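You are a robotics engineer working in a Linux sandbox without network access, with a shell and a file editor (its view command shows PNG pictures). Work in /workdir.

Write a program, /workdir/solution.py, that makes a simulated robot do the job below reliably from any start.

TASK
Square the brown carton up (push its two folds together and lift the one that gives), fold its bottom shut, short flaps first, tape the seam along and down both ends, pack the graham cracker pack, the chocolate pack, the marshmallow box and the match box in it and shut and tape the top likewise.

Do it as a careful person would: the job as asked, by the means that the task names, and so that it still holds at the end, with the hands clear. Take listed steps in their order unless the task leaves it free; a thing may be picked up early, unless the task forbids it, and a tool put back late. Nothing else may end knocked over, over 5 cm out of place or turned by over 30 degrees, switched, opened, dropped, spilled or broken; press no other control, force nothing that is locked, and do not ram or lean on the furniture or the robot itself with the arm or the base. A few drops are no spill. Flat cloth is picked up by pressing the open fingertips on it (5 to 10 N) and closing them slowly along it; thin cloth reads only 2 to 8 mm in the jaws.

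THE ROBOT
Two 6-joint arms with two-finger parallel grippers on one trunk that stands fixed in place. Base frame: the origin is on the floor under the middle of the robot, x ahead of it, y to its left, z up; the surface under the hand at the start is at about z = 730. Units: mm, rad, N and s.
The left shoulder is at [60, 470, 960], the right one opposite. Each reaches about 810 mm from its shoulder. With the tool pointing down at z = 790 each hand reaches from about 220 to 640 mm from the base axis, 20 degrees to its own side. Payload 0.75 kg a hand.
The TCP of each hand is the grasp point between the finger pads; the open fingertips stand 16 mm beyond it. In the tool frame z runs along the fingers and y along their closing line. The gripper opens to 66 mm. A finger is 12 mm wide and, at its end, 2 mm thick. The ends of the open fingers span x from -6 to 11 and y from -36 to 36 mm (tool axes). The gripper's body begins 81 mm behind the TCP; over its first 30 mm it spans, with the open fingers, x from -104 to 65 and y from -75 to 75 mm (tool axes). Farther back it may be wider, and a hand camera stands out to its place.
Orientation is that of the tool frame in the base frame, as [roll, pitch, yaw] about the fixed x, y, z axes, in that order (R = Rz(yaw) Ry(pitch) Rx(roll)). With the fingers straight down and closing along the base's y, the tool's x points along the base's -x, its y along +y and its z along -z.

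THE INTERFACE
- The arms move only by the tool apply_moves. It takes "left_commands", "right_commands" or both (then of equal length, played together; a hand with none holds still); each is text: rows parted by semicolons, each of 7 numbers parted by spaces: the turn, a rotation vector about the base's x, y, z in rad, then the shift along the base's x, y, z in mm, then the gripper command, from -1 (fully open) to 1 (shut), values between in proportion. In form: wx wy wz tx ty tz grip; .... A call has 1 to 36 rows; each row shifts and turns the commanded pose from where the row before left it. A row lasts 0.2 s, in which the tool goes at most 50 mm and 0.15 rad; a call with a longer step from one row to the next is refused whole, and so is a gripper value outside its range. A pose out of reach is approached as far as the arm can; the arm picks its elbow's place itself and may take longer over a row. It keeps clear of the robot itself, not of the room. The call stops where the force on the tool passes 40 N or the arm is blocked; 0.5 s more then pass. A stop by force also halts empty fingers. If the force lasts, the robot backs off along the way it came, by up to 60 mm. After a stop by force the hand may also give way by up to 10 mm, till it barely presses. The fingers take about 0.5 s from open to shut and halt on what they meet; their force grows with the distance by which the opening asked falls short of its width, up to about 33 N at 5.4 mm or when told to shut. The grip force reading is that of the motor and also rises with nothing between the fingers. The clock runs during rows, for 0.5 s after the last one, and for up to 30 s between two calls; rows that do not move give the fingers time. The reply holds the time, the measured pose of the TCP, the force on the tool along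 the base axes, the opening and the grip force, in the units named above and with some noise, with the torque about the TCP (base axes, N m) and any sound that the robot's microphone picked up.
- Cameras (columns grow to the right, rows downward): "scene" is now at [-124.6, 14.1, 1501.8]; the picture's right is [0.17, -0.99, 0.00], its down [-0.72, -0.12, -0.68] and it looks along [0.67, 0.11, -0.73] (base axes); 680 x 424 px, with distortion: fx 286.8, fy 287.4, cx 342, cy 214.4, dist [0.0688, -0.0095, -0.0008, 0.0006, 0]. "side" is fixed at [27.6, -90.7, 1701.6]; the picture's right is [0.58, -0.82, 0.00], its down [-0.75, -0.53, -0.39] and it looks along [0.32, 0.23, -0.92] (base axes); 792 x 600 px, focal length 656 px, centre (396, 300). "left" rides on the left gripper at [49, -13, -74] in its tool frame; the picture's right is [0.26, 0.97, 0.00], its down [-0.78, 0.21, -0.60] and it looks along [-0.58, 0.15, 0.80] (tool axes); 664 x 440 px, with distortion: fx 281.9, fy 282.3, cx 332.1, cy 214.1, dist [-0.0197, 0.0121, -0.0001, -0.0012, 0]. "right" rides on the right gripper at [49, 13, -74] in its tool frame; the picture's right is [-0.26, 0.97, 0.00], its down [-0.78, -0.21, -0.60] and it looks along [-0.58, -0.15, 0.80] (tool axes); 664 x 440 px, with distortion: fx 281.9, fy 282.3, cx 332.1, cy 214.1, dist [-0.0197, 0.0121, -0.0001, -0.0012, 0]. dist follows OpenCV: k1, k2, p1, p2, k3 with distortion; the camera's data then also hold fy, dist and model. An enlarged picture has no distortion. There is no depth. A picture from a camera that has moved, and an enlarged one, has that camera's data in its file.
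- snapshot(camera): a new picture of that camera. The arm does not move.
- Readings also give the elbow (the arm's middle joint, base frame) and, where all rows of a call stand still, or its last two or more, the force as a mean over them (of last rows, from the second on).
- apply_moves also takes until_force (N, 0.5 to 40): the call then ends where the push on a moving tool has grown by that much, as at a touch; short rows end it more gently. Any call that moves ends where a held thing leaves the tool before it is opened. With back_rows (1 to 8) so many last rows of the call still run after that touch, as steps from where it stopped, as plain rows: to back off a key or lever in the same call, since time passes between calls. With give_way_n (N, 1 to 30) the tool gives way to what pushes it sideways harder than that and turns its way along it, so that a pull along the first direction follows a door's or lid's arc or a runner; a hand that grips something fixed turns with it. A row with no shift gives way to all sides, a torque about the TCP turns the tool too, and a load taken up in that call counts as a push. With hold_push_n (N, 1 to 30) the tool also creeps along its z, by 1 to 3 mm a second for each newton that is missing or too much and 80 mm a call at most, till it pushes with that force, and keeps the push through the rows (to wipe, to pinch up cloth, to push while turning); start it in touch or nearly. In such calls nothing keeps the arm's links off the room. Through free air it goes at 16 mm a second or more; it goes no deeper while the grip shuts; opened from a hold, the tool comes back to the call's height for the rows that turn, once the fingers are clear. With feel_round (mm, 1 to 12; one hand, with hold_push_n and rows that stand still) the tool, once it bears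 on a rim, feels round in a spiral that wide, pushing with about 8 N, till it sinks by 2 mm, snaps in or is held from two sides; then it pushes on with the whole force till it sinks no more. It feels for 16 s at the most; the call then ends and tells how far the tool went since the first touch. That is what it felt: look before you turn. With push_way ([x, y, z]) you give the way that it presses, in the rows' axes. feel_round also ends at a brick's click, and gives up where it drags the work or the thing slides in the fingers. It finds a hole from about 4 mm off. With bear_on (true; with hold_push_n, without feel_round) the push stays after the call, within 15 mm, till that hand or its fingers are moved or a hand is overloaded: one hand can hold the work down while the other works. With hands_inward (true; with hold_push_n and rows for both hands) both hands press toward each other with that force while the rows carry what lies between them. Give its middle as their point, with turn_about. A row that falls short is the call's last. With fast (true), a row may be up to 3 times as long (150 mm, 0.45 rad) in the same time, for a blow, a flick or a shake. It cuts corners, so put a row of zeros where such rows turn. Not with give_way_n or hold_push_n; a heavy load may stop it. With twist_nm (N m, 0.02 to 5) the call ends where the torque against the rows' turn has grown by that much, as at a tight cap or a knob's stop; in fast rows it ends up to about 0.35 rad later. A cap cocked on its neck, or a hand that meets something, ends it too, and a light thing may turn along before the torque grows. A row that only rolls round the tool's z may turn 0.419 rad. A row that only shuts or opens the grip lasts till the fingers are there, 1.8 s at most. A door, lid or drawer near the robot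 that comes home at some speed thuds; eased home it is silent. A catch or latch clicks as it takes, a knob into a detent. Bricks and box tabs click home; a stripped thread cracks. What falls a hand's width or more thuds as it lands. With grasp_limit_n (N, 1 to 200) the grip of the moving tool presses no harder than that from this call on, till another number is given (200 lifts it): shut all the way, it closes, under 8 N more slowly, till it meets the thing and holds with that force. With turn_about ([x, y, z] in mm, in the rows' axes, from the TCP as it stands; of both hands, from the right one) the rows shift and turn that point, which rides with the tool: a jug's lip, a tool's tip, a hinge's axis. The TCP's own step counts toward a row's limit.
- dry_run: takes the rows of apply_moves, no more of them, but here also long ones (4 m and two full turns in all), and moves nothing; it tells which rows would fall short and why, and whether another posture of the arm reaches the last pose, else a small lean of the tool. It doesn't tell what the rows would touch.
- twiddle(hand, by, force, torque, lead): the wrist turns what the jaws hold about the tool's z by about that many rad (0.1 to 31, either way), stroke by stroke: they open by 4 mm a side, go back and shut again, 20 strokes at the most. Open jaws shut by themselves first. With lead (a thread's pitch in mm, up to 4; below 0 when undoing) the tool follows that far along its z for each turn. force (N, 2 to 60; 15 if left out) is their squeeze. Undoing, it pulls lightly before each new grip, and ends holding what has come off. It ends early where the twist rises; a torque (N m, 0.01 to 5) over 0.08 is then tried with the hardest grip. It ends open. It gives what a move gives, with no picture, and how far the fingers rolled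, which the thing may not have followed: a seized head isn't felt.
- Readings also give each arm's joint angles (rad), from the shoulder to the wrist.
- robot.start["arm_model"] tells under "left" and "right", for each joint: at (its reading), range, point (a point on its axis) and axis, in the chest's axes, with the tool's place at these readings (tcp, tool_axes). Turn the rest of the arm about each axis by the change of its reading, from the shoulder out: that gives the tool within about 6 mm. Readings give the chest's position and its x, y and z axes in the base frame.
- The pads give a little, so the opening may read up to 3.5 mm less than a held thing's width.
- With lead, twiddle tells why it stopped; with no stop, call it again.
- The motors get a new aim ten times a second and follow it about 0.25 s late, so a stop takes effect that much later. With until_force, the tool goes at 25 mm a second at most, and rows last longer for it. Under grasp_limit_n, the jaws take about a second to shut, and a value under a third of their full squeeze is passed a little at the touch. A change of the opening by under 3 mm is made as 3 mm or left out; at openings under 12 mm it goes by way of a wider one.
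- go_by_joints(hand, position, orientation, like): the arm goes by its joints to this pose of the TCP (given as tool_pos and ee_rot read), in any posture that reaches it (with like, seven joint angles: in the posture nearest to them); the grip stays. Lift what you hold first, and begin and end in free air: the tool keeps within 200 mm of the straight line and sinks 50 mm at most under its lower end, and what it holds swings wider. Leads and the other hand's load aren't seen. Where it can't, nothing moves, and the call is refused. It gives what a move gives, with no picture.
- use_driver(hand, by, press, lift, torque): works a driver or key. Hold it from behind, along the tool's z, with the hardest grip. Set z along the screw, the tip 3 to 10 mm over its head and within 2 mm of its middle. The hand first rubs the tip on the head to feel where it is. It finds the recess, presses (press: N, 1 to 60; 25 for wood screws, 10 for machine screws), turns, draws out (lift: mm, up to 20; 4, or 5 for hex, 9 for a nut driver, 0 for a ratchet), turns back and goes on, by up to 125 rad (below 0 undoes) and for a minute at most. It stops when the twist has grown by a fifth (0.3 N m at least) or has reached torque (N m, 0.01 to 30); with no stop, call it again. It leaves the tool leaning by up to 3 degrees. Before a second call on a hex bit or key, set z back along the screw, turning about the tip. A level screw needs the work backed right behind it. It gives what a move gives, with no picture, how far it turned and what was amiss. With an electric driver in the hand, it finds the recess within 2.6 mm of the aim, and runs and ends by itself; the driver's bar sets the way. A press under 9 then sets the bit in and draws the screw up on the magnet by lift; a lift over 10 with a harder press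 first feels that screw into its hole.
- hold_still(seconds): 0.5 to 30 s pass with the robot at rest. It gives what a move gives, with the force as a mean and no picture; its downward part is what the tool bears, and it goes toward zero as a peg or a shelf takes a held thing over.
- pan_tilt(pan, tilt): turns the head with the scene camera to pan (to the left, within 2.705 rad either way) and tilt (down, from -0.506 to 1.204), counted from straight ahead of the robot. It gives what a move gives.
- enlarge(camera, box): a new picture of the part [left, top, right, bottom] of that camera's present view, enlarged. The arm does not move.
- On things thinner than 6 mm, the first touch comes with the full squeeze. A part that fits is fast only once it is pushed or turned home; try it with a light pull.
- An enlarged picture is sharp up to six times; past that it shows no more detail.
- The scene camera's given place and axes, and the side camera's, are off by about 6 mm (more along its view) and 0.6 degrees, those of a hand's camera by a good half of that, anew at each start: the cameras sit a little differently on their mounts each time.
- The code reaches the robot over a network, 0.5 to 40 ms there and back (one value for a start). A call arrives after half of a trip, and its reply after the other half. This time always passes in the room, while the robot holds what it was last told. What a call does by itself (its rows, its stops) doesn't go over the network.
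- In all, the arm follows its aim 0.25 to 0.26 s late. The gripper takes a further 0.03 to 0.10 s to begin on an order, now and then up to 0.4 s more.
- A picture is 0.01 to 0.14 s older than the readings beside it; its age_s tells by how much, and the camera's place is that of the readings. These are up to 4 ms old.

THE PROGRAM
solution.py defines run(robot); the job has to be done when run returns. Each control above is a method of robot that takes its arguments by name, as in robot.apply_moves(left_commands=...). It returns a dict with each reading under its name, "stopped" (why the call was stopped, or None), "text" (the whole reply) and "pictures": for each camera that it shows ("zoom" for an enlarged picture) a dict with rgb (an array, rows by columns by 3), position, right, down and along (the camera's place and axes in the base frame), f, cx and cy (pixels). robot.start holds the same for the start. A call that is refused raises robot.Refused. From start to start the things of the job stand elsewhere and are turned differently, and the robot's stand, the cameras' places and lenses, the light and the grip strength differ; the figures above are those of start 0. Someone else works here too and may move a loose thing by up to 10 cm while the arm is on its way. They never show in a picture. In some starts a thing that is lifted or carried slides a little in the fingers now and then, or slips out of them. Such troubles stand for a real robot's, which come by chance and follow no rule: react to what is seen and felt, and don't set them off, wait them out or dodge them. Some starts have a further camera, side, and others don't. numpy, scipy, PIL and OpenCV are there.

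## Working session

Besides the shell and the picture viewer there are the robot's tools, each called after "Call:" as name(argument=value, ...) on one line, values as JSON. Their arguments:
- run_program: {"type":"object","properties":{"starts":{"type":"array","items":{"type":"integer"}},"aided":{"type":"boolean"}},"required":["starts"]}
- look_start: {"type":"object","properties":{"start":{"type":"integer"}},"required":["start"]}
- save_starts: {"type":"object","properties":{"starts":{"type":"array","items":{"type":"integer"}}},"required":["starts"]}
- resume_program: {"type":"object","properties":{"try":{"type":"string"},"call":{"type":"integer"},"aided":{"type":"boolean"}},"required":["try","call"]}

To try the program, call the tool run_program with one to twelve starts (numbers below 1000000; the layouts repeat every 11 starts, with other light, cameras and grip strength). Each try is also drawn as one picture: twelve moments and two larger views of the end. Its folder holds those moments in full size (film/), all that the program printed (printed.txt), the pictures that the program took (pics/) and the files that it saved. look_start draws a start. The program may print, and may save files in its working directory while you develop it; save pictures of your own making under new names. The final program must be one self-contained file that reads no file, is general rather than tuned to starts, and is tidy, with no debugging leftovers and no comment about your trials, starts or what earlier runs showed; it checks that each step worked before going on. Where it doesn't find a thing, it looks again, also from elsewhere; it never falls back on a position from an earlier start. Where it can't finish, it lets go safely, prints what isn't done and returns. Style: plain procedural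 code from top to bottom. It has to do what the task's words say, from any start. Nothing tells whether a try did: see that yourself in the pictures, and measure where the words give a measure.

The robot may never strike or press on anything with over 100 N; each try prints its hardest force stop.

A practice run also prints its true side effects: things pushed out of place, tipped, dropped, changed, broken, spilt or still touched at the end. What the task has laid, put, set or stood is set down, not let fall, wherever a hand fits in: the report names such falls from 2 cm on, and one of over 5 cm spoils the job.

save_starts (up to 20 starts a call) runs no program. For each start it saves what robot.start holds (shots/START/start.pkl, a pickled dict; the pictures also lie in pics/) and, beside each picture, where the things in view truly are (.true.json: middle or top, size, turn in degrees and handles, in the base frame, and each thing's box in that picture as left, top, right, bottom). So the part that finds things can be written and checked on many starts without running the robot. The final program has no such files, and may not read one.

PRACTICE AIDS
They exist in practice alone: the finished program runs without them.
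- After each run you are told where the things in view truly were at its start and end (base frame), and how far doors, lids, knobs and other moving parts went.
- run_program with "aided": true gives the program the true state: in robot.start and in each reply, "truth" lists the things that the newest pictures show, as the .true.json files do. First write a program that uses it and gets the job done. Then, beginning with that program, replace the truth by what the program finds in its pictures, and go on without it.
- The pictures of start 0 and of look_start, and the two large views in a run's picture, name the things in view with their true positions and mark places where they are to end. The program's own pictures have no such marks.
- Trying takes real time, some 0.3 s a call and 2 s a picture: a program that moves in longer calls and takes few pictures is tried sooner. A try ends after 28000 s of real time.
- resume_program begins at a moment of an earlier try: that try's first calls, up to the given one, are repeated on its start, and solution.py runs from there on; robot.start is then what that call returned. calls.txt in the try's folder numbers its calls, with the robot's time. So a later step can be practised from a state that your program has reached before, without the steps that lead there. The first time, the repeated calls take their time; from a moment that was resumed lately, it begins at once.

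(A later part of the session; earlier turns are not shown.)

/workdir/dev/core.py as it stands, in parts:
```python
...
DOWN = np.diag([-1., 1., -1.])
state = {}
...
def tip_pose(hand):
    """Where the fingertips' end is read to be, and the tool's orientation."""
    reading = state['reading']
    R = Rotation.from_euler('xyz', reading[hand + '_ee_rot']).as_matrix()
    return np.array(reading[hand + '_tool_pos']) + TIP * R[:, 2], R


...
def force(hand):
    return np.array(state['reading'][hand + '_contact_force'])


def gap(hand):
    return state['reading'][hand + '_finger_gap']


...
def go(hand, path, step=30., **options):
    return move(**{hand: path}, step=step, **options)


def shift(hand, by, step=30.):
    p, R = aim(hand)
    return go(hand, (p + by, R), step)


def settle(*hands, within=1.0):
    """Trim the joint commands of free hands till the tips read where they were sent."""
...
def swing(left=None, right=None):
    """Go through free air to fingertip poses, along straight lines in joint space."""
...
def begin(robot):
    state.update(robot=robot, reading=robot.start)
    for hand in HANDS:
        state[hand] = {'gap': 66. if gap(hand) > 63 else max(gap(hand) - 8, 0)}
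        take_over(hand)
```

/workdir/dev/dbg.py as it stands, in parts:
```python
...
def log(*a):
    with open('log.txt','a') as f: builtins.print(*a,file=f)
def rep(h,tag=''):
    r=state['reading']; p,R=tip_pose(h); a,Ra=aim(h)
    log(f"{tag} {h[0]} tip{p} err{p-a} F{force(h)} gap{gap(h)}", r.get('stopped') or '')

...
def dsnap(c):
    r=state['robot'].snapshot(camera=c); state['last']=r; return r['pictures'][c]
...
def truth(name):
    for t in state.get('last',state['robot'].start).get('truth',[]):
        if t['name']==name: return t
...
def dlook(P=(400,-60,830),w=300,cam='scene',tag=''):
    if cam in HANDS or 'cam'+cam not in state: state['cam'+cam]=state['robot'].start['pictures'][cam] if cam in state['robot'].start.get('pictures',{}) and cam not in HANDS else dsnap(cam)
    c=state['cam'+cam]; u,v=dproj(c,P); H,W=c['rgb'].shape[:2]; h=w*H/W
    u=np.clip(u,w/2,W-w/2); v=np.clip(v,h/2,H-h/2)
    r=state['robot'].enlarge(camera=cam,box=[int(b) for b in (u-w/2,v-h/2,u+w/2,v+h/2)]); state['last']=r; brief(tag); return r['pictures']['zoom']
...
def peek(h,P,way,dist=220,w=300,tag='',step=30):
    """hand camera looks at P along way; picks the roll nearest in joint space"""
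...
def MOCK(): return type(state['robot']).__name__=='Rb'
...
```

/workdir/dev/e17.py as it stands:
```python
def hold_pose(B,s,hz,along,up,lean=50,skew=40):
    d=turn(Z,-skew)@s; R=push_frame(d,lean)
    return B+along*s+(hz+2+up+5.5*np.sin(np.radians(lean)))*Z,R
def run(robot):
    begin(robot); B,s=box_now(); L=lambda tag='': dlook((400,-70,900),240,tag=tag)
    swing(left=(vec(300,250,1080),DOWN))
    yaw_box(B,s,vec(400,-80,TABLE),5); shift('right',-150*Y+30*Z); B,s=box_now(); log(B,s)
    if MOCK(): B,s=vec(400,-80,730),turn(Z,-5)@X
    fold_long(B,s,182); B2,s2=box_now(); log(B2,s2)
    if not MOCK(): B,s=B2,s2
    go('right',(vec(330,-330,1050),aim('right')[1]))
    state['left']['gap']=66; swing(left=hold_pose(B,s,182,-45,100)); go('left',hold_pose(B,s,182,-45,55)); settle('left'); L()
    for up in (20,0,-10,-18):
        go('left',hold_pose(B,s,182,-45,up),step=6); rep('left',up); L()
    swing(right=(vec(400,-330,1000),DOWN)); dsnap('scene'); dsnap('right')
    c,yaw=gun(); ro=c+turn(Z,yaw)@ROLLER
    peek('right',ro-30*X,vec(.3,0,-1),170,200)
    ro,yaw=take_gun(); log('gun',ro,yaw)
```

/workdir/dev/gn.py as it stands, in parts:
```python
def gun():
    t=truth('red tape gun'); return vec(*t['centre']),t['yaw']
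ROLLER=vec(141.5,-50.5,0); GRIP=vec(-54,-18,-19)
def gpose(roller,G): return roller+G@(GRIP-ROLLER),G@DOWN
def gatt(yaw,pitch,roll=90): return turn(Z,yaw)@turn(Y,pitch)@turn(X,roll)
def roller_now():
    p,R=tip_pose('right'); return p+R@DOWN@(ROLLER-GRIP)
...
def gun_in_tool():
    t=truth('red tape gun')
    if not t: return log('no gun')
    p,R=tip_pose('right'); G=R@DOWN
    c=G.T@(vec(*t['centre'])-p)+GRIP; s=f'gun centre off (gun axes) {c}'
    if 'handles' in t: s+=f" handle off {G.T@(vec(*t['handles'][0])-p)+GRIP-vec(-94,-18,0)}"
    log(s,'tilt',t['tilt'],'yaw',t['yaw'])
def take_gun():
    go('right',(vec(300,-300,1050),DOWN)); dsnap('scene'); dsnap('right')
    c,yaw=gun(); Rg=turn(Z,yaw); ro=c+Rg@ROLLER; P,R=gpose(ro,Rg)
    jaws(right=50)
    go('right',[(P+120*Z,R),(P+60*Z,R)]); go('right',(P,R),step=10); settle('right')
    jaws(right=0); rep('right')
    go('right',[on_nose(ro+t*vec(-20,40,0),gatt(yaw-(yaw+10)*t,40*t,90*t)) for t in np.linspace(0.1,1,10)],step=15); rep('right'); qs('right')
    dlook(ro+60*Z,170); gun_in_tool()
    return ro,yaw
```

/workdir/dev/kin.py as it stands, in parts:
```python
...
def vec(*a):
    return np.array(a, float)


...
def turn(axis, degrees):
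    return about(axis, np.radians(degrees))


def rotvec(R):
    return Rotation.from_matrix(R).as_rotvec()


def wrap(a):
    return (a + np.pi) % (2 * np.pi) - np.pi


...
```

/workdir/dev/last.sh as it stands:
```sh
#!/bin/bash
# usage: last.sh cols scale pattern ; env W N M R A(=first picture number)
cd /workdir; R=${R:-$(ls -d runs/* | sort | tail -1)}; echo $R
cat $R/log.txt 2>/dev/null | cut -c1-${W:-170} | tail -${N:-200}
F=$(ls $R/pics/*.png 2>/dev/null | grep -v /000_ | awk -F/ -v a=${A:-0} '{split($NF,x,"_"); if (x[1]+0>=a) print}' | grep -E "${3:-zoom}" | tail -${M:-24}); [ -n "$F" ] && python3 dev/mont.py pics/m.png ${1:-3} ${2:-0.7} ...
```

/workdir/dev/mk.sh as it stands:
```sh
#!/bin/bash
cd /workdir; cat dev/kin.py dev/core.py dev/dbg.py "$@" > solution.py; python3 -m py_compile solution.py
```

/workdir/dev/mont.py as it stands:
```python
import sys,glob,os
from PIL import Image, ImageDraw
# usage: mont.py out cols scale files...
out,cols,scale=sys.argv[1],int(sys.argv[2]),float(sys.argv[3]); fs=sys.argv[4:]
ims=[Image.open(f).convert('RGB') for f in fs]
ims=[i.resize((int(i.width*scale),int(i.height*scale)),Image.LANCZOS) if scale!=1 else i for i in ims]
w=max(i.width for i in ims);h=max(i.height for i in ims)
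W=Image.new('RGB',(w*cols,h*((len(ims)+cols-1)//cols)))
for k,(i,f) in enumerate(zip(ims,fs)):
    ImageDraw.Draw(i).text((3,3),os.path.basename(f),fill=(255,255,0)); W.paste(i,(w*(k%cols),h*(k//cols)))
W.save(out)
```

View /workdir/pics/m.png

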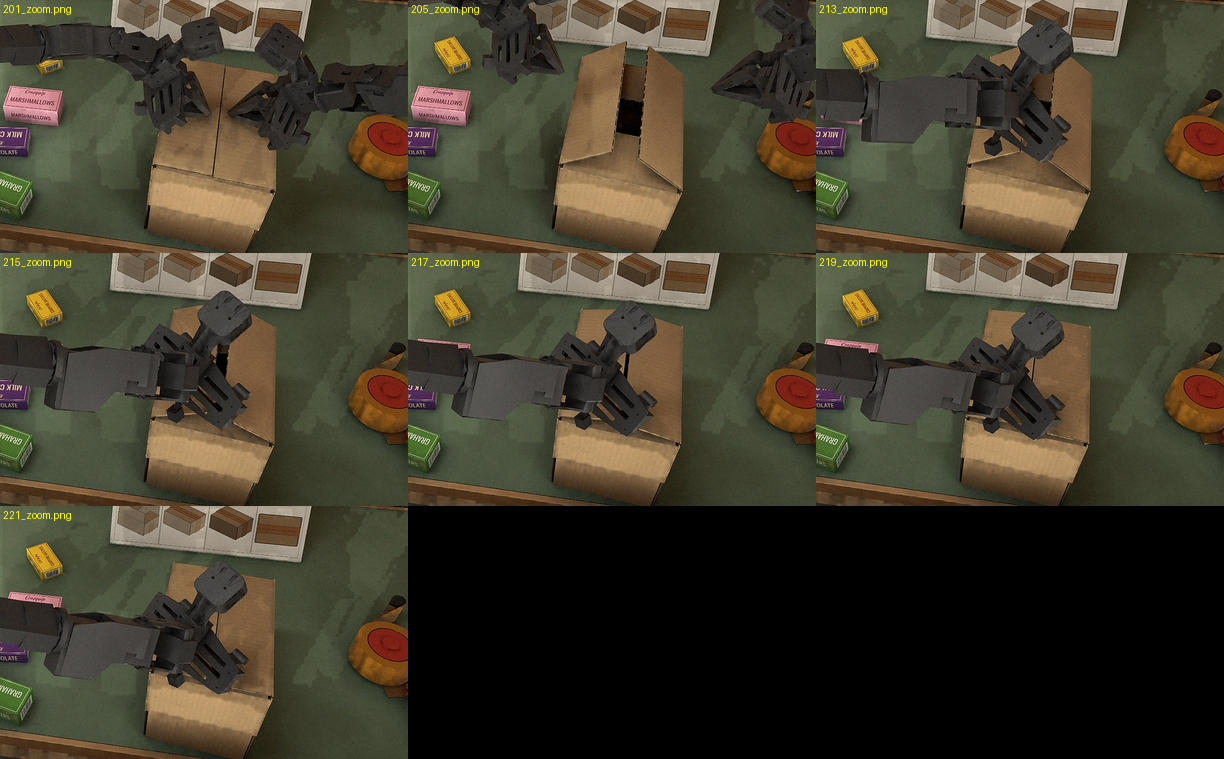

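```bash
cd /workdir
python3 - <<'E'
s=open('/workdir/dev/gn.py').read()
s=s.replace("t=truth('red tape gun'); return vec(*t['centre']),t['yaw']","return vec(474,-416,759),10")
s=s.replace("go('right',(vec(300,-300,1050),DOWN)); dsnap('scene'); dsnap('right')","swing(right=(vec(400,-400,950),DOWN))")
open('/workdir/dev/gn.py','w').write(s)
s=open('/workdir/dev/e17.py').read()
open('/workdir/dev/fold.py','a').write(s[:s.index('def run')])
E
cat > dev/e18.py <<'E'
def run(robot):
    begin(robot); B,s=vec(401,-80,730),turn(Z,-5)@X; L=lambda tag='': dlook((450,-70,900),200,tag=tag)
    if MOCK(): swing(left=hold_pose(B,s,182,-45,0))
    go('left',hold_pose(B,s,182,-45,-22),step=6)
    c,yaw=gun(); ro=c+turn(Z,yaw)@ROLLER
    peek('right',ro-25*X+25*Z,vec(.05,0,-1),190,190); peek('right',ro-25*X,vec(.2,.7,-.7),200,190); peek('right',ro-10*X,vec(.1,-.7,-.7),200,190)
    ro,yaw=take_gun()
    W=B+115*s+182*Z; P=lambda out,dz,pitch: gpose(W+(12+out)*s+dz*Z,gatt(-5,pitch))
    go('right',[gpose(vec(560,-330,860),gatt(-5,70)),gpose(W+35*s-160*np.cross(Z,s)-45*Z,gatt(-5,90)),P(20,-45,90)],step=20); settle('right'); rep('right'); L(); gun_in_tool()
E
dev/mk.sh dev/sq.py dev/up.py dev/fold.py dev/gn.py dev/e18.py && python3 -W ignore dev/mock.py 10 v | cut -c1-200 | grep -v ' T ' | head -12
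```

```text
mock ok 13 calls 40.9 s
 r tip[ 423.9 -443.1  740. ] err[0. 0. 0.] F[-0.3 -0.2 -0.1] gap0 
 r tip[ 478.5 -360.1  892.6] err[0. 0. 0.] F[-0.3 -0.2 -0.1] gap0 
  q right [-0.26, 0.71, 1.89, 1.5, 1.62, -0.33]
gun centre off (gun axes) [  35.9 -116.9   36.9] tilt 0 yaw 10
 r tip[ 581.5  -76.7 1062.5] err[0. 0. 0.] F[-0.3 -0.2 -0.1] gap0 
gun centre off (gun axes) [249.5 -95.5 328.4] tilt 0 yaw 10
```

Call:
resume_program(try="044_start10", call=190, aided=true)

```text
start 10: the program ran to its end; ended at 349 s after 34 calls; force stops 0; side effects: campfire box back bottom is still touched; campfire box front bottom is still touched; campfire gun is still touched; campfire gun does not stay where it was left; picture: runs/045_start10/film.png
truly, at the start (base frame, mm): brown carton middle [460.0, 10.0, 732.0], turned -90.0 degrees; graham cracker pack middle [320.0, 268.0, 750.0], turned 77.0 degrees; brown carton inside top [415.0, 10.0, 813.0], turned -90.0 degrees; chocolate pack middle [426.0, 298.0, 743.0], turned 97.0 degrees; marshmallow box middle [516.0, 245.0, 751.0], turned -89.0 degrees; match box middle [670.0, 260.0, 743.0], turned 36.0 degrees; brown carton front bottom flap middle [369.0, 10.0, 732.0], turned to 0.0 degrees (shut 90.0, open 0.0); brown carton left bottom flap middle [373.0, 45.0, 738.0], turned to 0.0 degrees (shut 90.0, open 0.0); brown carton back bottom flap middle [369.0, -150.0, 741.0], turned to 0.0 degrees (shut 90.0, open 0.0); brown carton left wall middle [460.0, 45.0, 738.0], turned to 2.0 degrees (shut 90.0, open 0.0); brown carton back wall middle [460.0, -150.0, 741.0], turned to 178.0 degrees (shut 90.0, open 0.0); brown carton right bottom flap middle [373.0, -185.0, 735.0], turned to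 -0.0 degrees (shut 90.0, open 0.0); brown carton left top flap middle [547.0, 45.0, 738.0], turned to 0.0 degrees (shut 90.0, open 0.0); brown carton front top flap middle [551.0, 10.0, 732.0], turned to 0.0 degrees (shut 90.0, open 0.0); brown carton back top flap middle [551.0, -150.0, 741.0], turned to 0.0 degrees (shut 90.0, open 0.0)
truly, at the end (base frame, mm): brown carton middle [409.0, 1.0, 861.0], turned 175.0 degrees; graham cracker pack middle [320.0, 268.0, 750.0], turned 77.0 degrees; brown carton inside top [401.0, -80.0, 906.0], turned 175.0 degrees; chocolate pack middle [426.0, 298.0, 743.0], turned 97.0 degrees; marshmallow box middle [516.0, 245.0, 751.0], turned -89.0 degrees; match box middle [670.0, 260.0, 743.0], turned 36.0 degrees; brown carton right bottom flap middle [324.0, -74.0, 908.0], turned to 90.0 degrees (shut 90.0, open 0.0); brown carton back bottom flap middle [395.0, -121.0, 912.0], turned to 90.3 degrees (shut 90.0, open 0.0); brown carton front bottom flap middle [405.0, -39.0, 914.0], turned to 87.9 degrees (shut 90.0, open 0.0); red tape gun middle [592.0, -98.0, 1001.0], turned -96.0 degrees; brown carton right wall middle [284.0, -69.0, 861.0], turned to 88.9 degrees (shut 90.0, open 0.0); brown carton back wall middle [391.0, -161.0, 861.0], turned to 91.1 degrees (shut 90.0, open 0.0); brown carton left bottom flap middle [476.0, -86.0, 908.0], turned to 90.0 degrees (shut 90.0, open 0.0); brown carton right top flap middle [284.0, -69.0, 774.0], turned to -0.0 degrees (shut 90.0, open 0.0); brown carton left wall middle [516.0, -91.0, 861.0], turned to 88.9 degrees (shut 90.0, open 0.0); brown carton back top flap middle [391.0, -162.0, 770.0], turned to -0.3 degrees (shut 90.0, open 0.0)
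truly, parts that move: brown carton front bottom flap turns from 90 (shut) to 0 (open) degrees: 0 at the start, 0 to 90.3 on the way, 87.9 at the end; brown carton left bottom flap turns from 90 (shut) to 0 (open) degrees: 0 at the start, 0 to 90.3 on the way, 90 at the end; brown carton back bottom flap turns from 90 (shut) to 0 (open) degrees: 0 at the start, -2.6 to 90.3 on the way, 90.3 at the end; brown carton left wall turns from 90 (shut) to 0 (open) degrees: 2 at the start, 2 to 88.9 on the way, 88.9 at the end; brown carton back wall turns from 90 (shut) to 0 (open) degrees: 178 at the start, 91.1 to 178 on the way, 91.1 at the end; brown carton right bottom flap turns from 90 (shut) to 0 (open) degrees: -0 at the start, -0 to 90.2 on the way, 90 at the end; brown carton left top flap turns from 90 (shut) to 0 (open) degrees: 0 at the start, 0 to 0 on the way, 0 at the end; brown carton front top flap turns from 90 (shut) to 0 (open) degrees: 0 at the start, -0.2 to 2.2 on the way, 1.9 at the end
```

```bash
cd /workdir && M=5 W=125 dev/last.sh 3 0.7; tail -1 $(ls -d runs/* | tail -1)/calls.txt
```

```text
runs/045_start10
   ASTRAY left [359.2 -81.9 920.6] [ 3.  -5.8 24.4]
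   T  C[409, 1, 861] yaw175 tilt90 rbf=90 bbf=90 fbf=88 lbf=90 gun[474, -416, 759] yaw10 tilt0 lw=89
   T  C[409, 1, 861] yaw175 tilt90 rbf=90 bbf=90 fbf=88 lbf=90 gun[474, -416, 759] yaw10 tilt0 lw=89
   T  C[409, 1, 861] yaw175 tilt90 rbf=90 bbf=90 fbf=88 lbf=90 gun[474, -416, 759] yaw10 tilt0 lw=89
 r tip[ 424.7 -443.6  739.6] err[ 0.7 -0.5 -0.4] F[ 2.1 -1.6  6. ] gap21.9 
 r tip[ 481.  -362.4  894.4] err[ 2.5 -2.4  1.9] F[ 2.7 -1.   2. ] gap21.9 
  q right [-0.27, 0.71, 1.88, 1.49, 1.62, -0.36]
   T  C[409, 1, 861] yaw175 tilt90 rbf=90 bbf=90 fbf=88 gun[521, -387, 869] yaw-14 tilt86 lbf=90 lw=89
gun centre off (gun axes) [ -3.9 -11.2  -1.7] handle off [ -3.3 -10.1  -6.3] tilt 86 yaw -14.0
 r tip[ 581.   -77.3 1061.2] err[-0.5 -0.5 -1.3] F[ 1.8  0.8 -2.9] gap21.6 
   T  C[409, 1, 861] yaw175 tilt90 rbf=90 bbf=90 fbf=88 gun[592, -98, 1001] yaw-96 tilt84 lbf=90 lw=89
gun centre off (gun axes) [ 6.4 -5.6  0.3] handle off [ 6.2 -5.1 -8.5] tilt 84 yaw -96.0
224 349.3 s enlarge
```

View /workdir/pics/m.png

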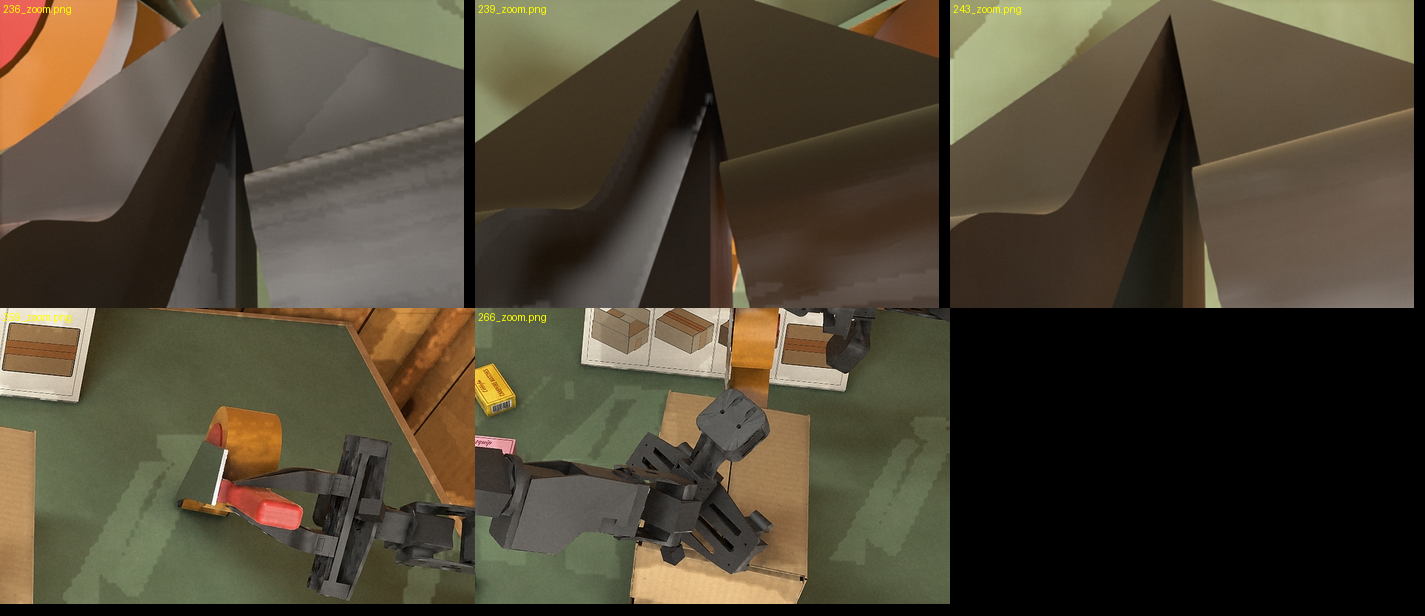

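```bash
cd /workdir && cat > dev/e19.py <<'E'
def run(robot):
    begin(robot); B,s=vec(401,-80,730),turn(Z,-5)@X; w=np.cross(Z,s)
    def L(tag=''): rep('right',tag); log('   torque',state['reading']['right_ft_torque'],'roller',(roller_now()-W)@s,(roller_now()-W)[2]); dlook((520,-80,900),130,'side',tag=tag)
    W=B+115*s+184*Z+8*w; P=lambda out,dz,pitch: gpose(W+out*s+dz*Z,gatt(-5,pitch))
    if MOCK(): swing(left=hold_pose(B,s,182,-45,0),right=P(30,-45,90))
    go('left',hold_pose(B,s,182,-45,-22),step=6)
    go('right',P(20,-45,90),step=8); L('free')
    for out in (4,-8): go('right',P(out,-45,90),step=4); L('press')
    go('right',P(-8,-20,90),step=4); L('up')
    go('right',[P(-8,-5,90),P(-8,2,88)],step=4); L('edge')
    go('right',[P(-15,4,85),P(-30,0,80)],step=4); L('over')
    go('right',P(-60,-2,80),step=5); L('top')
    go('right',P(-90,-2,80),step=5); L('top'); dlook((450,-70,900),200)
E
dev/mk.sh dev/sq.py dev/up.py dev/fold.py dev/gn.py dev/e19.py && python3 -W ignore dev/mock.py 10 v | cut -c1-200 | grep -v ' T ' | head -1
```

```text
mock ok 10 calls 20.6 s
```

Call:
resume_program(try="045_start10", call=224, aided=true)

```text
start 10: the program ran to its end; ended at 367 s after 22 calls; force stops 0; side effects: campfire box back bottom is still touched; campfire box front bottom is still touched; campfire gun is still touched; picture: runs/046_start10/film.png
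truly, at the start (base frame, mm): brown carton middle [460.0, 10.0, 732.0], turned -90.0 degrees; graham cracker pack middle [320.0, 268.0, 750.0], turned 77.0 degrees; brown carton inside top [415.0, 10.0, 813.0], turned -90.0 degrees; chocolate pack middle [426.0, 298.0, 743.0], turned 97.0 degrees; marshmallow box middle [516.0, 245.0, 751.0], turned -89.0 degrees; match box middle [670.0, 260.0, 743.0], turned 36.0 degrees; brown carton front bottom flap middle [369.0, 10.0, 732.0], turned to 0.0 degrees (shut 90.0, open 0.0); brown carton left bottom flap middle [373.0, 45.0, 738.0], turned to 0.0 degrees (shut 90.0, open 0.0); brown carton back bottom flap middle [369.0, -150.0, 741.0], turned to 0.0 degrees (shut 90.0, open 0.0); brown carton left wall middle [460.0, 45.0, 738.0], turned to 2.0 degrees (shut 90.0, open 0.0); brown carton back wall middle [460.0, -150.0, 741.0], turned to 178.0 degrees (shut 90.0, open 0.0); brown carton right bottom flap middle [373.0, -185.0, 735.0], turned to -0.0 degrees (shut 90.0, open 0.0); brown carton left top flap middle [547.0, 45.0, 738.0], turned to 0.0 degrees (shut 90.0, open 0.0); brown carton front top flap middle [551.0, 10.0, 732.0], turned to 0.0 degrees (shut 90.0, open 0.0); brown carton back top flap middle [551.0, -150.0, 741.0], turned to 0.0 degrees (shut 90.0, open 0.0)
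truly, at the end (base frame, mm): brown carton middle [391.0, 10.0, 866.0], turned 179.0 degrees; graham cracker pack middle [320.0, 268.0, 750.0], turned 77.0 degrees; brown carton inside top [388.0, -72.0, 911.0], turned 179.0 degrees; chocolate pack middle [426.0, 298.0, 743.0], turned 97.0 degrees; marshmallow box middle [516.0, 245.0, 751.0], turned -89.0 degrees; match box middle [670.0, 260.0, 743.0], turned 36.0 degrees; brown carton right bottom flap middle [310.0, -71.0, 910.0], turned to 90.0 degrees (shut 90.0, open 0.0); brown carton back bottom flap middle [384.0, -113.0, 916.0], turned to 90.3 degrees (shut 90.0, open 0.0); brown carton front bottom flap middle [388.0, -31.0, 917.0], turned to 89.7 degrees (shut 90.0, open 0.0); red tape gun middle [477.0, -79.0, 1058.0], turned -5.0 degrees; brown carton right wall middle [272.0, -70.0, 861.0], turned to 88.9 degrees (shut 90.0, open 0.0); brown carton back wall middle [386.0, -154.0, 866.0], turned to 91.1 degrees (shut 90.0, open 0.0); brown carton left bottom flap middle [462.0, -72.0, 916.0], turned to 90.0 degrees (shut 90.0, open 0.0); brown carton right top flap middle [275.0, -70.0, 774.0], turned to -0.0 degrees (shut 90.0, open 0.0); brown carton left wall middle [505.0, -73.0, 871.0], turned to 88.9 degrees (shut 90.0, open 0.0); brown carton back top flap middle [390.0, -153.0, 775.0], turned to 0.3 degrees (shut 90.0, open 0.0)
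truly, parts that move: brown carton front bottom flap turns from 90 (shut) to 0 (open) degrees: 0 at the start, 0 to 89.7 on the way, 89.7 at the end; brown carton left bottom flap turns from 90 (shut) to 0 (open) degrees: 0 at the start, 0 to 90 on the way, 90 at the end; brown carton back bottom flap turns from 90 (shut) to 0 (open) degrees: 0 at the start, 0 to 90.3 on the way, 90.3 at the end; brown carton left wall turns from 90 (shut) to 0 (open) degrees: 2 at the start, 2 to 88.9 on the way, 88.9 at the end; brown carton back wall turns from 90 (shut) to 0 (open) degrees: 178 at the start, 91.1 to 178 on the way, 91.1 at the end; brown carton right bottom flap turns from 90 (shut) to 0 (open) degrees: -0 at the start, -0 to 90 on the way, 90 at the end; brown carton left top flap turns from 90 (shut) to 0 (open) degrees: 0 at the start, 0 to 0 on the way, 0 at the end; brown carton front top flap turns from 90 (shut) to 0 (open) degrees: 0 at the start, 0 to 2 on the way, 1.9 at the end
```

```bash
cd /workdir && M=9 W=125 dev/last.sh 3 0.55; tail -1 $(ls -d runs/* | tail -1)/calls.txt
```

```text
runs/046_start10
   ASTRAY left [358.6 -82.6 920.4] [ 2.4 -6.5 24.2]
free r tip[ 571.   -68.8 1050.7] err[  0.8  -1.1 -13.8] F[11.7  3.  -5.3] gap21.6 
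   torque [-0.01, -0.26, 0.12] roller 21.234984611900284 -58.456738929647486
   T free C[409, 1, 861] yaw175 tilt90 rbf=90 bbf=90 fbf=88 gun[581, -90, 992] yaw-96 tilt83 lbf=90 lw=89
press r tip[ 559.1  -69.8 1053. ] err[  4.8  -3.5 -11.5] F[12.   2.6 -5.8] gap21.9 
   torque [-0.1, -0.56, 0.21] roller 13.858940893935083 -56.85523411379745
   T press C[409, 1, 861] yaw175 tilt90 rbf=90 bbf=90 fbf=88 gun[572, -91, 994] yaw-66 tilt84 lbf=90 lw=89
press r tip[ 547.9  -68.9 1053.9] err[  5.6  -3.6 -10.6] F[11.6  3.4 -4.7] gap22.7 
   torque [-0.05, -0.61, 0.18] roller 3.3276124320553144 -56.054296127734915
   T press C[409, 1, 861] yaw175 tilt90 rbf=90 bbf=90 fbf=88 gun[564, -90, 996] yaw-45 tilt84 lbf=90 lw=89
up r tip[ 547.   -68.4 1075.2] err[  4.7  -3.1 -14.3] F[ 3.5 -1.2 -7.8] gap22.7 
   torque [0.05, -0.51, 0.14] roller 1.9946125295147619 -34.57821938735174
   T up C[409, 1, 861] yaw175 tilt90 rbf=90 bbf=90 fbf=88 gun[564, -89, 1017] yaw-44 tilt85 lbf=90 lw=89
edge r tip[ 541.   -68.6 1097.7] err[  5.5  -3.9 -14.8] F[12.1  2.  -5.1] gap22.7 
   torque [0.09, -0.49, 0.14] roller 1.1849367464503835 -12.717812395472492
   T edge C[409, 1, 861] yaw175 tilt90 rbf=90 bbf=90 fbf=88 gun[559, -90, 1041] yaw-38 tilt85 lbf=90 lw=89
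   TEXT heard: rip
over r tip[ 493.9  -65.4 1100. ] err[  7.8  -5.  -12.2] F[11.8  2.6 -5.5] gap24.0 
   torque [-0.11, -0.7, 0.13] roller -15.301921435009637 -11.584058232547136
   T over C[409, 1, 861] yaw175 tilt90 rbf=90 bbf=90 fbf=88 gun[524, -87, 1049] yaw-16 tilt86 lbf=90 lw=89
top r tip[ 464.8  -63.3 1099.3] err[  8.6  -5.6 -10.9] F[12.7  1.8 -4.7] gap26.2 
   torque [-0.13, -0.92, 0.32] roller -41.07250242666097 -12.118817463890764
   T top C[406, 3, 863] yaw175 tilt90 rbf=90 bbf=90 fbf=88 gun[501, -85, 1052] yaw-11 tilt87 lbf=90 lw=89
top r tip[ 436.5  -60.1 1102. ] err[10.2 -5.  -8.2] F[13.3  2.6 -4.4] gap28.4 
   torque [0.07, -1.19, 0.34] roller -67.309335048006 -9.251429633880889
   T top C[391, 10, 866] yaw179 tilt90 rbf=90 bbf=90 fbf=90 gun[477, -79, 1058] yaw-5 tilt91 lbf=90 lw=89
   T  C[391, 10, 866] yaw179 tilt90 rbf=90 bbf=90 fbf=90 gun[477, -79, 1058] yaw-5 tilt91 lbf=90 lw=89
246 367.1 s enlarge
```

View /workdir/pics/m.png

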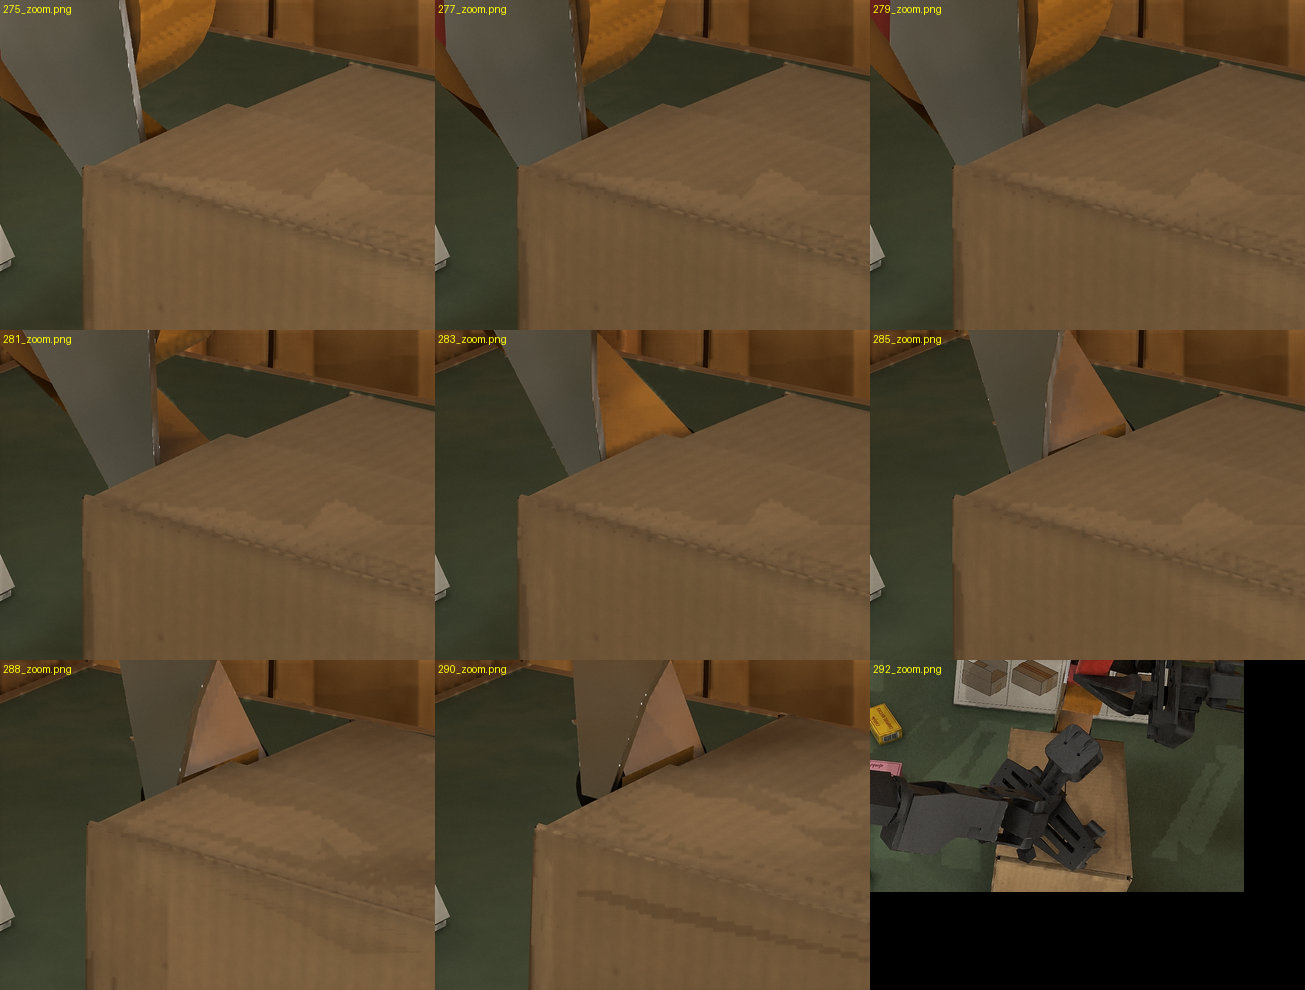

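```bash
cd /workdir
cat > dev/e19.py <<'E'
def run(robot):
    begin(robot); B,s=vec(401,-80,730),turn(Z,-5)@X; w=np.cross(Z,s)
    def L(tag=''):
        r=roller_now()-W; log(tag,'roller %.0f %.0f %.0f'%(r@s,r@w,r[2]),'tq',state['reading']['right_ft_torque'],'Fz',force('right')[2],'gap',gap('right')); dlook((500,-80,900),150,'side')
    W=B+115*s+184*Z+8*w; P=lambda out,dz,pitch: gpose(W+out*s+dz*Z,gatt(-5,pitch))
    if MOCK(): swing(left=hold_pose(B,s,182,-45,0),right=P(30,-45,90))
    go('left',hold_pose(B,s,182,-45,-22),step=6)
    go('right',P(20,-50,90),step=8); settle('right',within=2); L('free')
    go('right',P(-14,-50,90),step=4); L('press')
    go('right',P(-14,-30,90),step=4); L('up')
    go('right',[P(-14,-5,90),P(-12,8,88)],step=4); L('edge')
    go('right',[P(-12,14,85),P(-25,12,80)],step=4); L('over')
    go('right',P(-60,5,80),step=5); L('top')
    go('right',P(-90,3,80),step=5); L('top'); dlook((450,-70,900),200)
    go('left',[hold_pose(B,s,182,-45,20),hold_pose(B,s,182,-60,70)],step=10); shift('left',180*Y); L('left off')
    peek2('left',W-20*Z,vec(-.45,-.8,-.4),220,260)
E
cat >> dev/dbg.py <<'E'
def peek2(h,P,way,dist=220,w=300,tag=''):
    state[h]['gap']=66; return peek(h,P,way,dist,w,tag)
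E
dev/mk.sh dev/sq.py dev/up.py dev/fold.py dev/gn.py dev/e19.py && python3 -W ignore dev/mock.py 10 v | cut -c1-200 | grep -v ' T ' | tail -2
```

```text
left off roller -90 0 3 tq [0.02, 0.01, 0.0] Fz -0.1 gap 66.0
```

Call:
resume_program(try="045_start10", call=224, aided=true)

```text
start 10: the program ran to its end; ended at 381 s after 28 calls; force stops 0; side effects: campfire gun is still touched; picture: runs/047_start10/film.png
truly, at the start (base frame, mm): brown carton middle [460.0, 10.0, 732.0], turned -90.0 degrees; graham cracker pack middle [320.0, 268.0, 750.0], turned 77.0 degrees; brown carton inside top [415.0, 10.0, 813.0], turned -90.0 degrees; chocolate pack middle [426.0, 298.0, 743.0], turned 97.0 degrees; marshmallow box middle [516.0, 245.0, 751.0], turned -89.0 degrees; match box middle [670.0, 260.0, 743.0], turned 36.0 degrees; brown carton front bottom flap middle [369.0, 10.0, 732.0], turned to 0.0 degrees (shut 90.0, open 0.0); brown carton left bottom flap middle [373.0, 45.0, 738.0], turned to 0.0 degrees (shut 90.0, open 0.0); brown carton back bottom flap middle [369.0, -150.0, 741.0], turned to 0.0 degrees (shut 90.0, open 0.0); brown carton left wall middle [460.0, 45.0, 738.0], turned to 2.0 degrees (shut 90.0, open 0.0); brown carton back wall middle [460.0, -150.0, 741.0], turned to 178.0 degrees (shut 90.0, open 0.0); brown carton right bottom flap middle [373.0, -185.0, 735.0], turned to -0.0 degrees (shut 90.0, open 0.0); brown carton left top flap middle [547.0, 45.0, 738.0], turned to 0.0 degrees (shut 90.0, open 0.0); brown carton front top flap middle [551.0, 10.0, 732.0], turned to 0.0 degrees (shut 90.0, open 0.0); brown carton back top flap middle [551.0, -150.0, 741.0], turned to 0.0 degrees (shut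 90.0, open 0.0)
truly, at the end (base frame, mm): brown carton middle [405.0, 0.0, 861.0], turned 174.0 degrees; graham cracker pack middle [320.0, 268.0, 750.0], turned 77.0 degrees; brown carton inside top [397.0, -82.0, 906.0], turned 174.0 degrees; chocolate pack middle [426.0, 298.0, 743.0], turned 97.0 degrees; marshmallow box middle [516.0, 245.0, 751.0], turned -89.0 degrees; match box middle [670.0, 260.0, 743.0], turned 36.0 degrees; red tape gun middle [462.0, -76.0, 1073.0], turned -7.0 degrees; brown carton left wall middle [514.0, -94.0, 861.0], turned to 90.9 degrees (shut 90.0, open 0.0); brown carton left bottom flap middle [474.0, -90.0, 908.0], turned to 90.0 degrees (shut 90.0, open 0.0); brown carton front bottom flap middle [401.0, -41.0, 912.0], turned to 90.3 degrees (shut 90.0, open 0.0); brown carton left top flap middle [514.0, -94.0, 774.0], turned to 0.0 degrees (shut 90.0, open 0.0); brown carton back bottom flap middle [395.0, -123.0, 912.0], turned to 89.9 degrees (shut 90.0, open 0.0); brown carton front top flap middle [405.0, 0.0, 770.0], turned to -0.1 degrees (shut 90.0, open 0.0); brown carton right bottom flap middle [322.0, -74.0, 908.0], turned to 90.0 degrees (shut 90.0, open 0.0); brown carton back wall middle [391.0, -163.0, 861.0], turned to 89.1 degrees (shut 90.0, open 0.0); brown carton right wall middle [282.0, -70.0, 861.0], turned to 90.9 degrees (shut 90.0, open 0.0)
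truly, parts that move: brown carton front bottom flap turns from 90 (shut) to 0 (open) degrees: 0 at the start, 0 to 90.3 on the way, 90.3 at the end; brown carton left bottom flap turns from 90 (shut) to 0 (open) degrees: 0 at the start, 0 to 90 on the way, 90 at the end; brown carton back bottom flap turns from 90 (shut) to 0 (open) degrees: 0 at the start, 0 to 90.3 on the way, 89.9 at the end; brown carton left wall turns from 90 (shut) to 0 (open) degrees: 2 at the start, 2 to 90.9 on the way, 90.9 at the end; brown carton back wall turns from 90 (shut) to 0 (open) degrees: 178 at the start, 89.1 to 178 on the way, 89.1 at the end; brown carton right bottom flap turns from 90 (shut) to 0 (open) degrees: -0 at the start, -0 to 90 on the way, 90 at the end; brown carton left top flap turns from 90 (shut) to 0 (open) degrees: 0 at the start, 0 to 0 on the way, 0 at the end; brown carton front top flap turns from 90 (shut) to 0 (open) degrees: 0 at the start, -0.1 to 1.3 on the way, -0.1 at the end
```

```bash
cd /workdir && M=8 W=125 dev/last.sh 4 0.42; tail -1 $(ls -d runs/* | tail -1)/calls.txt
```

```text
runs/047_start10
   ASTRAY left [359.1 -82.2 920.5] [ 2.9 -6.1 24.3]
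free roller 21 -0 -50 tq [0.11, -0.04, 0.1] Fz -7.8 gap 21.6
   T  C[409, 1, 861] yaw175 tilt90 rbf=90 bbf=90 fbf=88 gun[581, -87, 1000] yaw-94 tilt84 lbf=90 lw=89
press roller 1 -5 -53 tq [-0.05, -0.6, 0.16] Fz -4.5 gap 23.0
   T  C[409, 1, 861] yaw175 tilt90 rbf=90 bbf=90 fbf=88 gun[560, -90, 1000] yaw-34 tilt85 lbf=90 lw=89
up roller -1 -6 -37 tq [0.05, -0.61, 0.08] Fz -8.3 gap 23.0
   T  C[409, 1, 861] yaw175 tilt90 rbf=90 bbf=90 fbf=88 gun[559, -89, 1016] yaw-32 tilt86 lbf=90 lw=89
edge roller -2 -5 -0 tq [0.07, -0.34, 0.06] Fz -7.5 gap 23.0
   T  C[409, 1, 861] yaw175 tilt90 rbf=90 bbf=90 fbf=88 gun[556, -87, 1054] yaw-29 tilt86 lbf=90 lw=89
   TEXT heard: rip
over roller -12 -5 10 tq [0.01, -0.64, 0.01] Fz -2.3 gap 23.2
   T  C[409, 1, 861] yaw175 tilt90 rbf=90 bbf=90 fbf=88 gun[525, -85, 1069] yaw-16 tilt87 lbf=90 lw=89
top roller -40 -7 3 tq [-0.09, -0.91, 0.11] Fz -2.4 gap 25.9
   T  C[409, 1, 861] yaw175 tilt90 rbf=90 bbf=90 fbf=88 gun[500, -85, 1067] yaw-11 tilt88 lbf=90 lw=89
top roller -83 0 7 tq [-0.05, -0.27, -0.13] Fz 1.4 gap 27.8
   T  C[401, 3, 861] yaw176 tilt90 rbf=90 bbf=90 fbf=90 gun[465, -76, 1072] yaw-7 tilt90 lbf=90 lw=91
   T  C[401, 3, 861] yaw176 tilt90 rbf=90 bbf=90 fbf=90 gun[465, -76, 1072] yaw-7 tilt90 lbf=90 lw=91
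left off roller -85 0 7 tq [-0.06, -0.23, -0.08] Fz -0.8 gap 27.8
   T  C[401, 3, 861] yaw176 tilt90 gun[464, -76, 1072] yaw-7 tilt90 fbf=90 rbf=90 bbf=90 lbf=90 lw=91
   TEXT heard: rip
   T  C[405, 0, 861] yaw174 tilt90 gun[462, -76, 1073] yaw-7 tilt89 lw=91 lbf=90 fbf=90 bbf=90 rbf=90
252 381.2 s enlarge
```

View /workdir/pics/m.png

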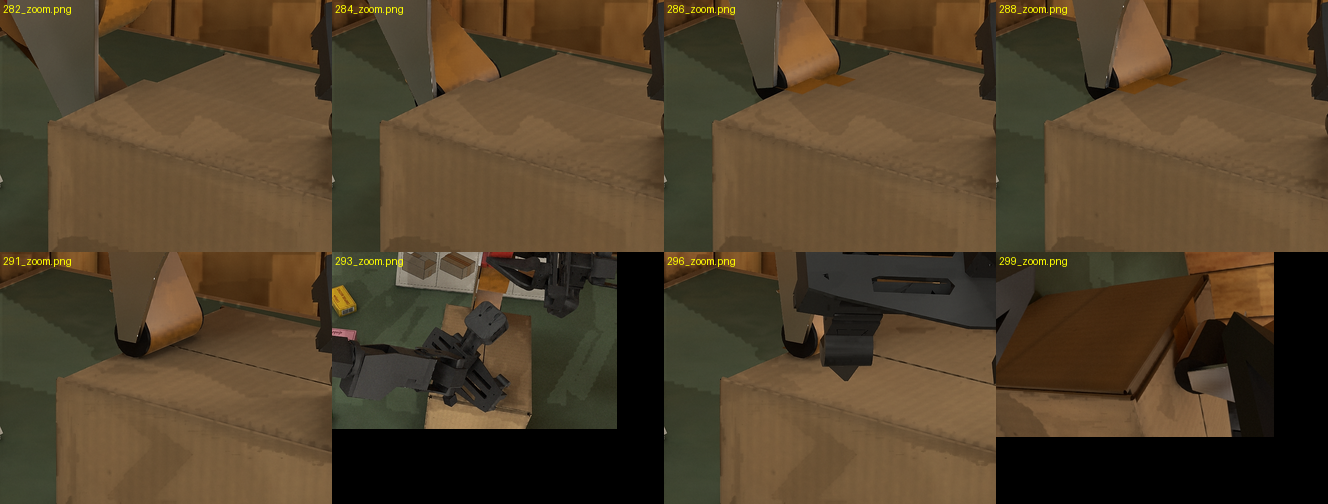

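```bash
cd /workdir && python3 - <<'E'
from PIL import Image
import numpy as np
a=Image.open('runs/047_start10/pics/299_zoom.png').convert('RGB'); a=Image.fromarray((255*(np.array(a)/255.)**.6).astype('uint8'))
b=Image.open('runs/047_start10/pics/288_zoom.png').crop((100,60,560,400)); c=Image.open('runs/047_start10/pics/291_zoom.png').crop((100,60,560,400))
m=Image.new('RGB',(664+460,680)); m.paste(a,(0,0)); m.paste(b,(664,0)); m.paste(c,(664,340)); m.save('pics/m.png')
E
```

```text
(no output)
```

View /workdir/pics/m.png

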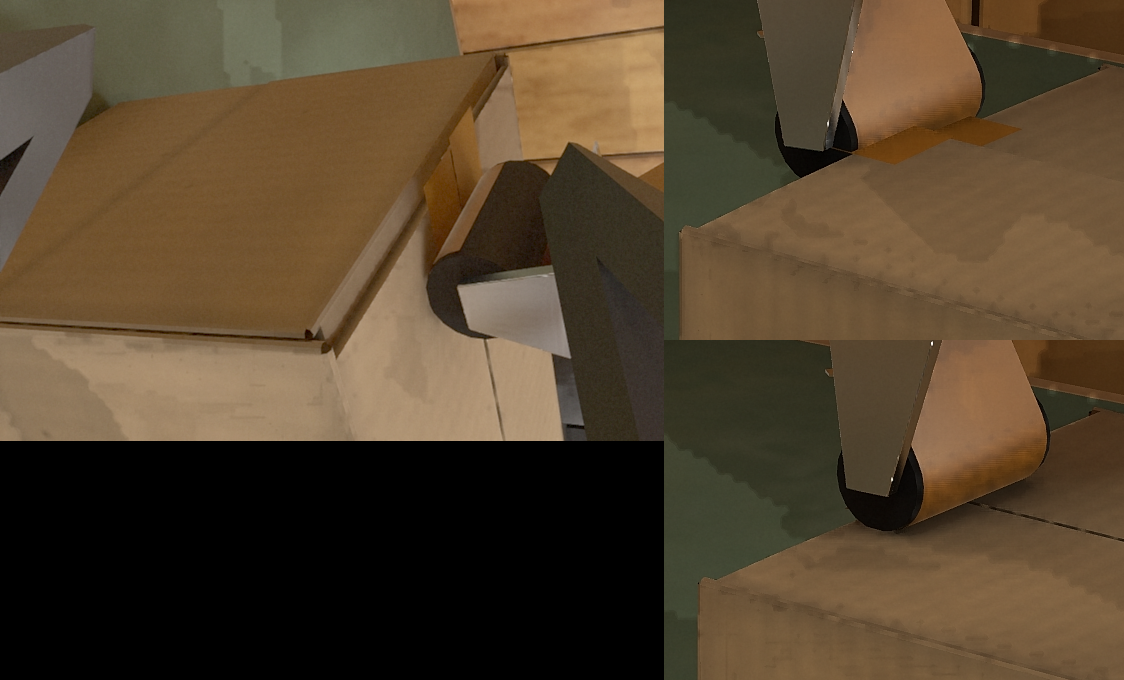

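```bash
cd /workdir
cat >> dev/gn.py <<'E'
from scipy.optimize import least_squares
def gun_true(G0):
    t=truth('red tape gun'); c=vec(*t['centre']); d=vec(*t['handles'][0])-c
    def res(v):
        G=Rotation.from_rotvec(v).as_matrix()@G0
        return np.r_[G@vec(-94,-18,0)-d,1.0*(np.degrees(np.arccos(G[2,2]))-t['tilt']),np.hypot(*G[:2,0])*(np.degrees(wrap(np.arctan2(G[1,0],G[0,0])-np.radians(t['yaw'])))),v*2]
    G=Rotation.from_rotvec(least_squares(res,np.zeros(3)).x).as_matrix()@G0
    return c+G@ROLLER,G
def calibrate():
    p,R=tip_pose('right')
    if MOCK(): state['inhand']=(DOWN@(ROLLER-GRIP),DOWN); return
    ro,G=gun_true(R@DOWN); state['inhand']=(R.T@(ro-p),R.T@G); log('inhand',state['inhand'][0]-DOWN@(ROLLER-GRIP),np.degrees(rotvec(DOWN@R.T@G)))
def gp(ro,G):
    r,T=state['inhand']; R=G@T.T; return ro-R@r,R
E
cat > dev/e19.py <<'E'
def run(robot):
    begin(robot); B,s=vec(401,-80,730),turn(Z,-5)@X; w=np.cross(Z,s); W=B+117*s+184*Z
    def L(tag=''):
        dlook((500,-80,900),150,'side')
        if MOCK(): return
        ro,G=gun_true(tip_pose('right')[1]@DOWN); r=ro-W; log(tag,'roller %.0f %.0f %.0f'%(r@s,r@w,r[2]),'axis',100*G[:,2]@s//1,100*G[2,2]//1,'tq',state['reading']['right_ft_torque'][1],'Fz',force('right')[2],'gap',gap('right'))
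    global brief; brief=lambda t='':0
    P=lambda out,dz,pitch: gp(W+out*s+dz*Z,gatt(-5,pitch))
    if MOCK(): swing(left=hold_pose(B,s,182,-45,0),right=gpose(W+30*s-45*Z,gatt(-5,90)))
    go('left',hold_pose(B,s,182,-45,-26),step=6); dsnap('scene'); calibrate()
    go('right',P(20,-42,97),step=8); settle('right',within=2); dsnap('scene'); calibrate(); go('right',P(20,-42,97),step=8); settle('right',within=2); L('free')
    for o in (0,-12,-24): go('right',P(o,-42,97),step=4); L('press')
    go('right',P(-24,-18,97),step=4); L('up')
    go('right',[P(-36,-18,97),P(-36,-5,97)],step=4); L('more')
    go('right',[P(20,-15,97),P(20,30,90),P(-35,30,80),P(-35,20,80)],step=8); settle('right',within=2); L('above')
    for z in (14,11,9,7,5,3,0,-3): go('right',P(-35,z,80),step=3); L('z%d'%z)
    go('right',P(-65,-3,80),step=3); L('rolled')
E
dev/mk.sh dev/sq.py dev/up.py dev/fold.py dev/gn.py dev/e19.py && python3 -W ignore dev/mock.py 10 v | cut -c1-200 | grep -v ' T ' | tail -2
```

```text
mock ok 19 calls 31.1 sTraceback (most recent call last):
  File "/workdir/dev/mock.py", line 28, in <module>
    if len(sys.argv)>2: print(open('log.txt').read())
                              ~~~~^^^^^^^^^^^
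FileNotFoundError: [Errno 2] No such file or directory: 'log.txt'
```

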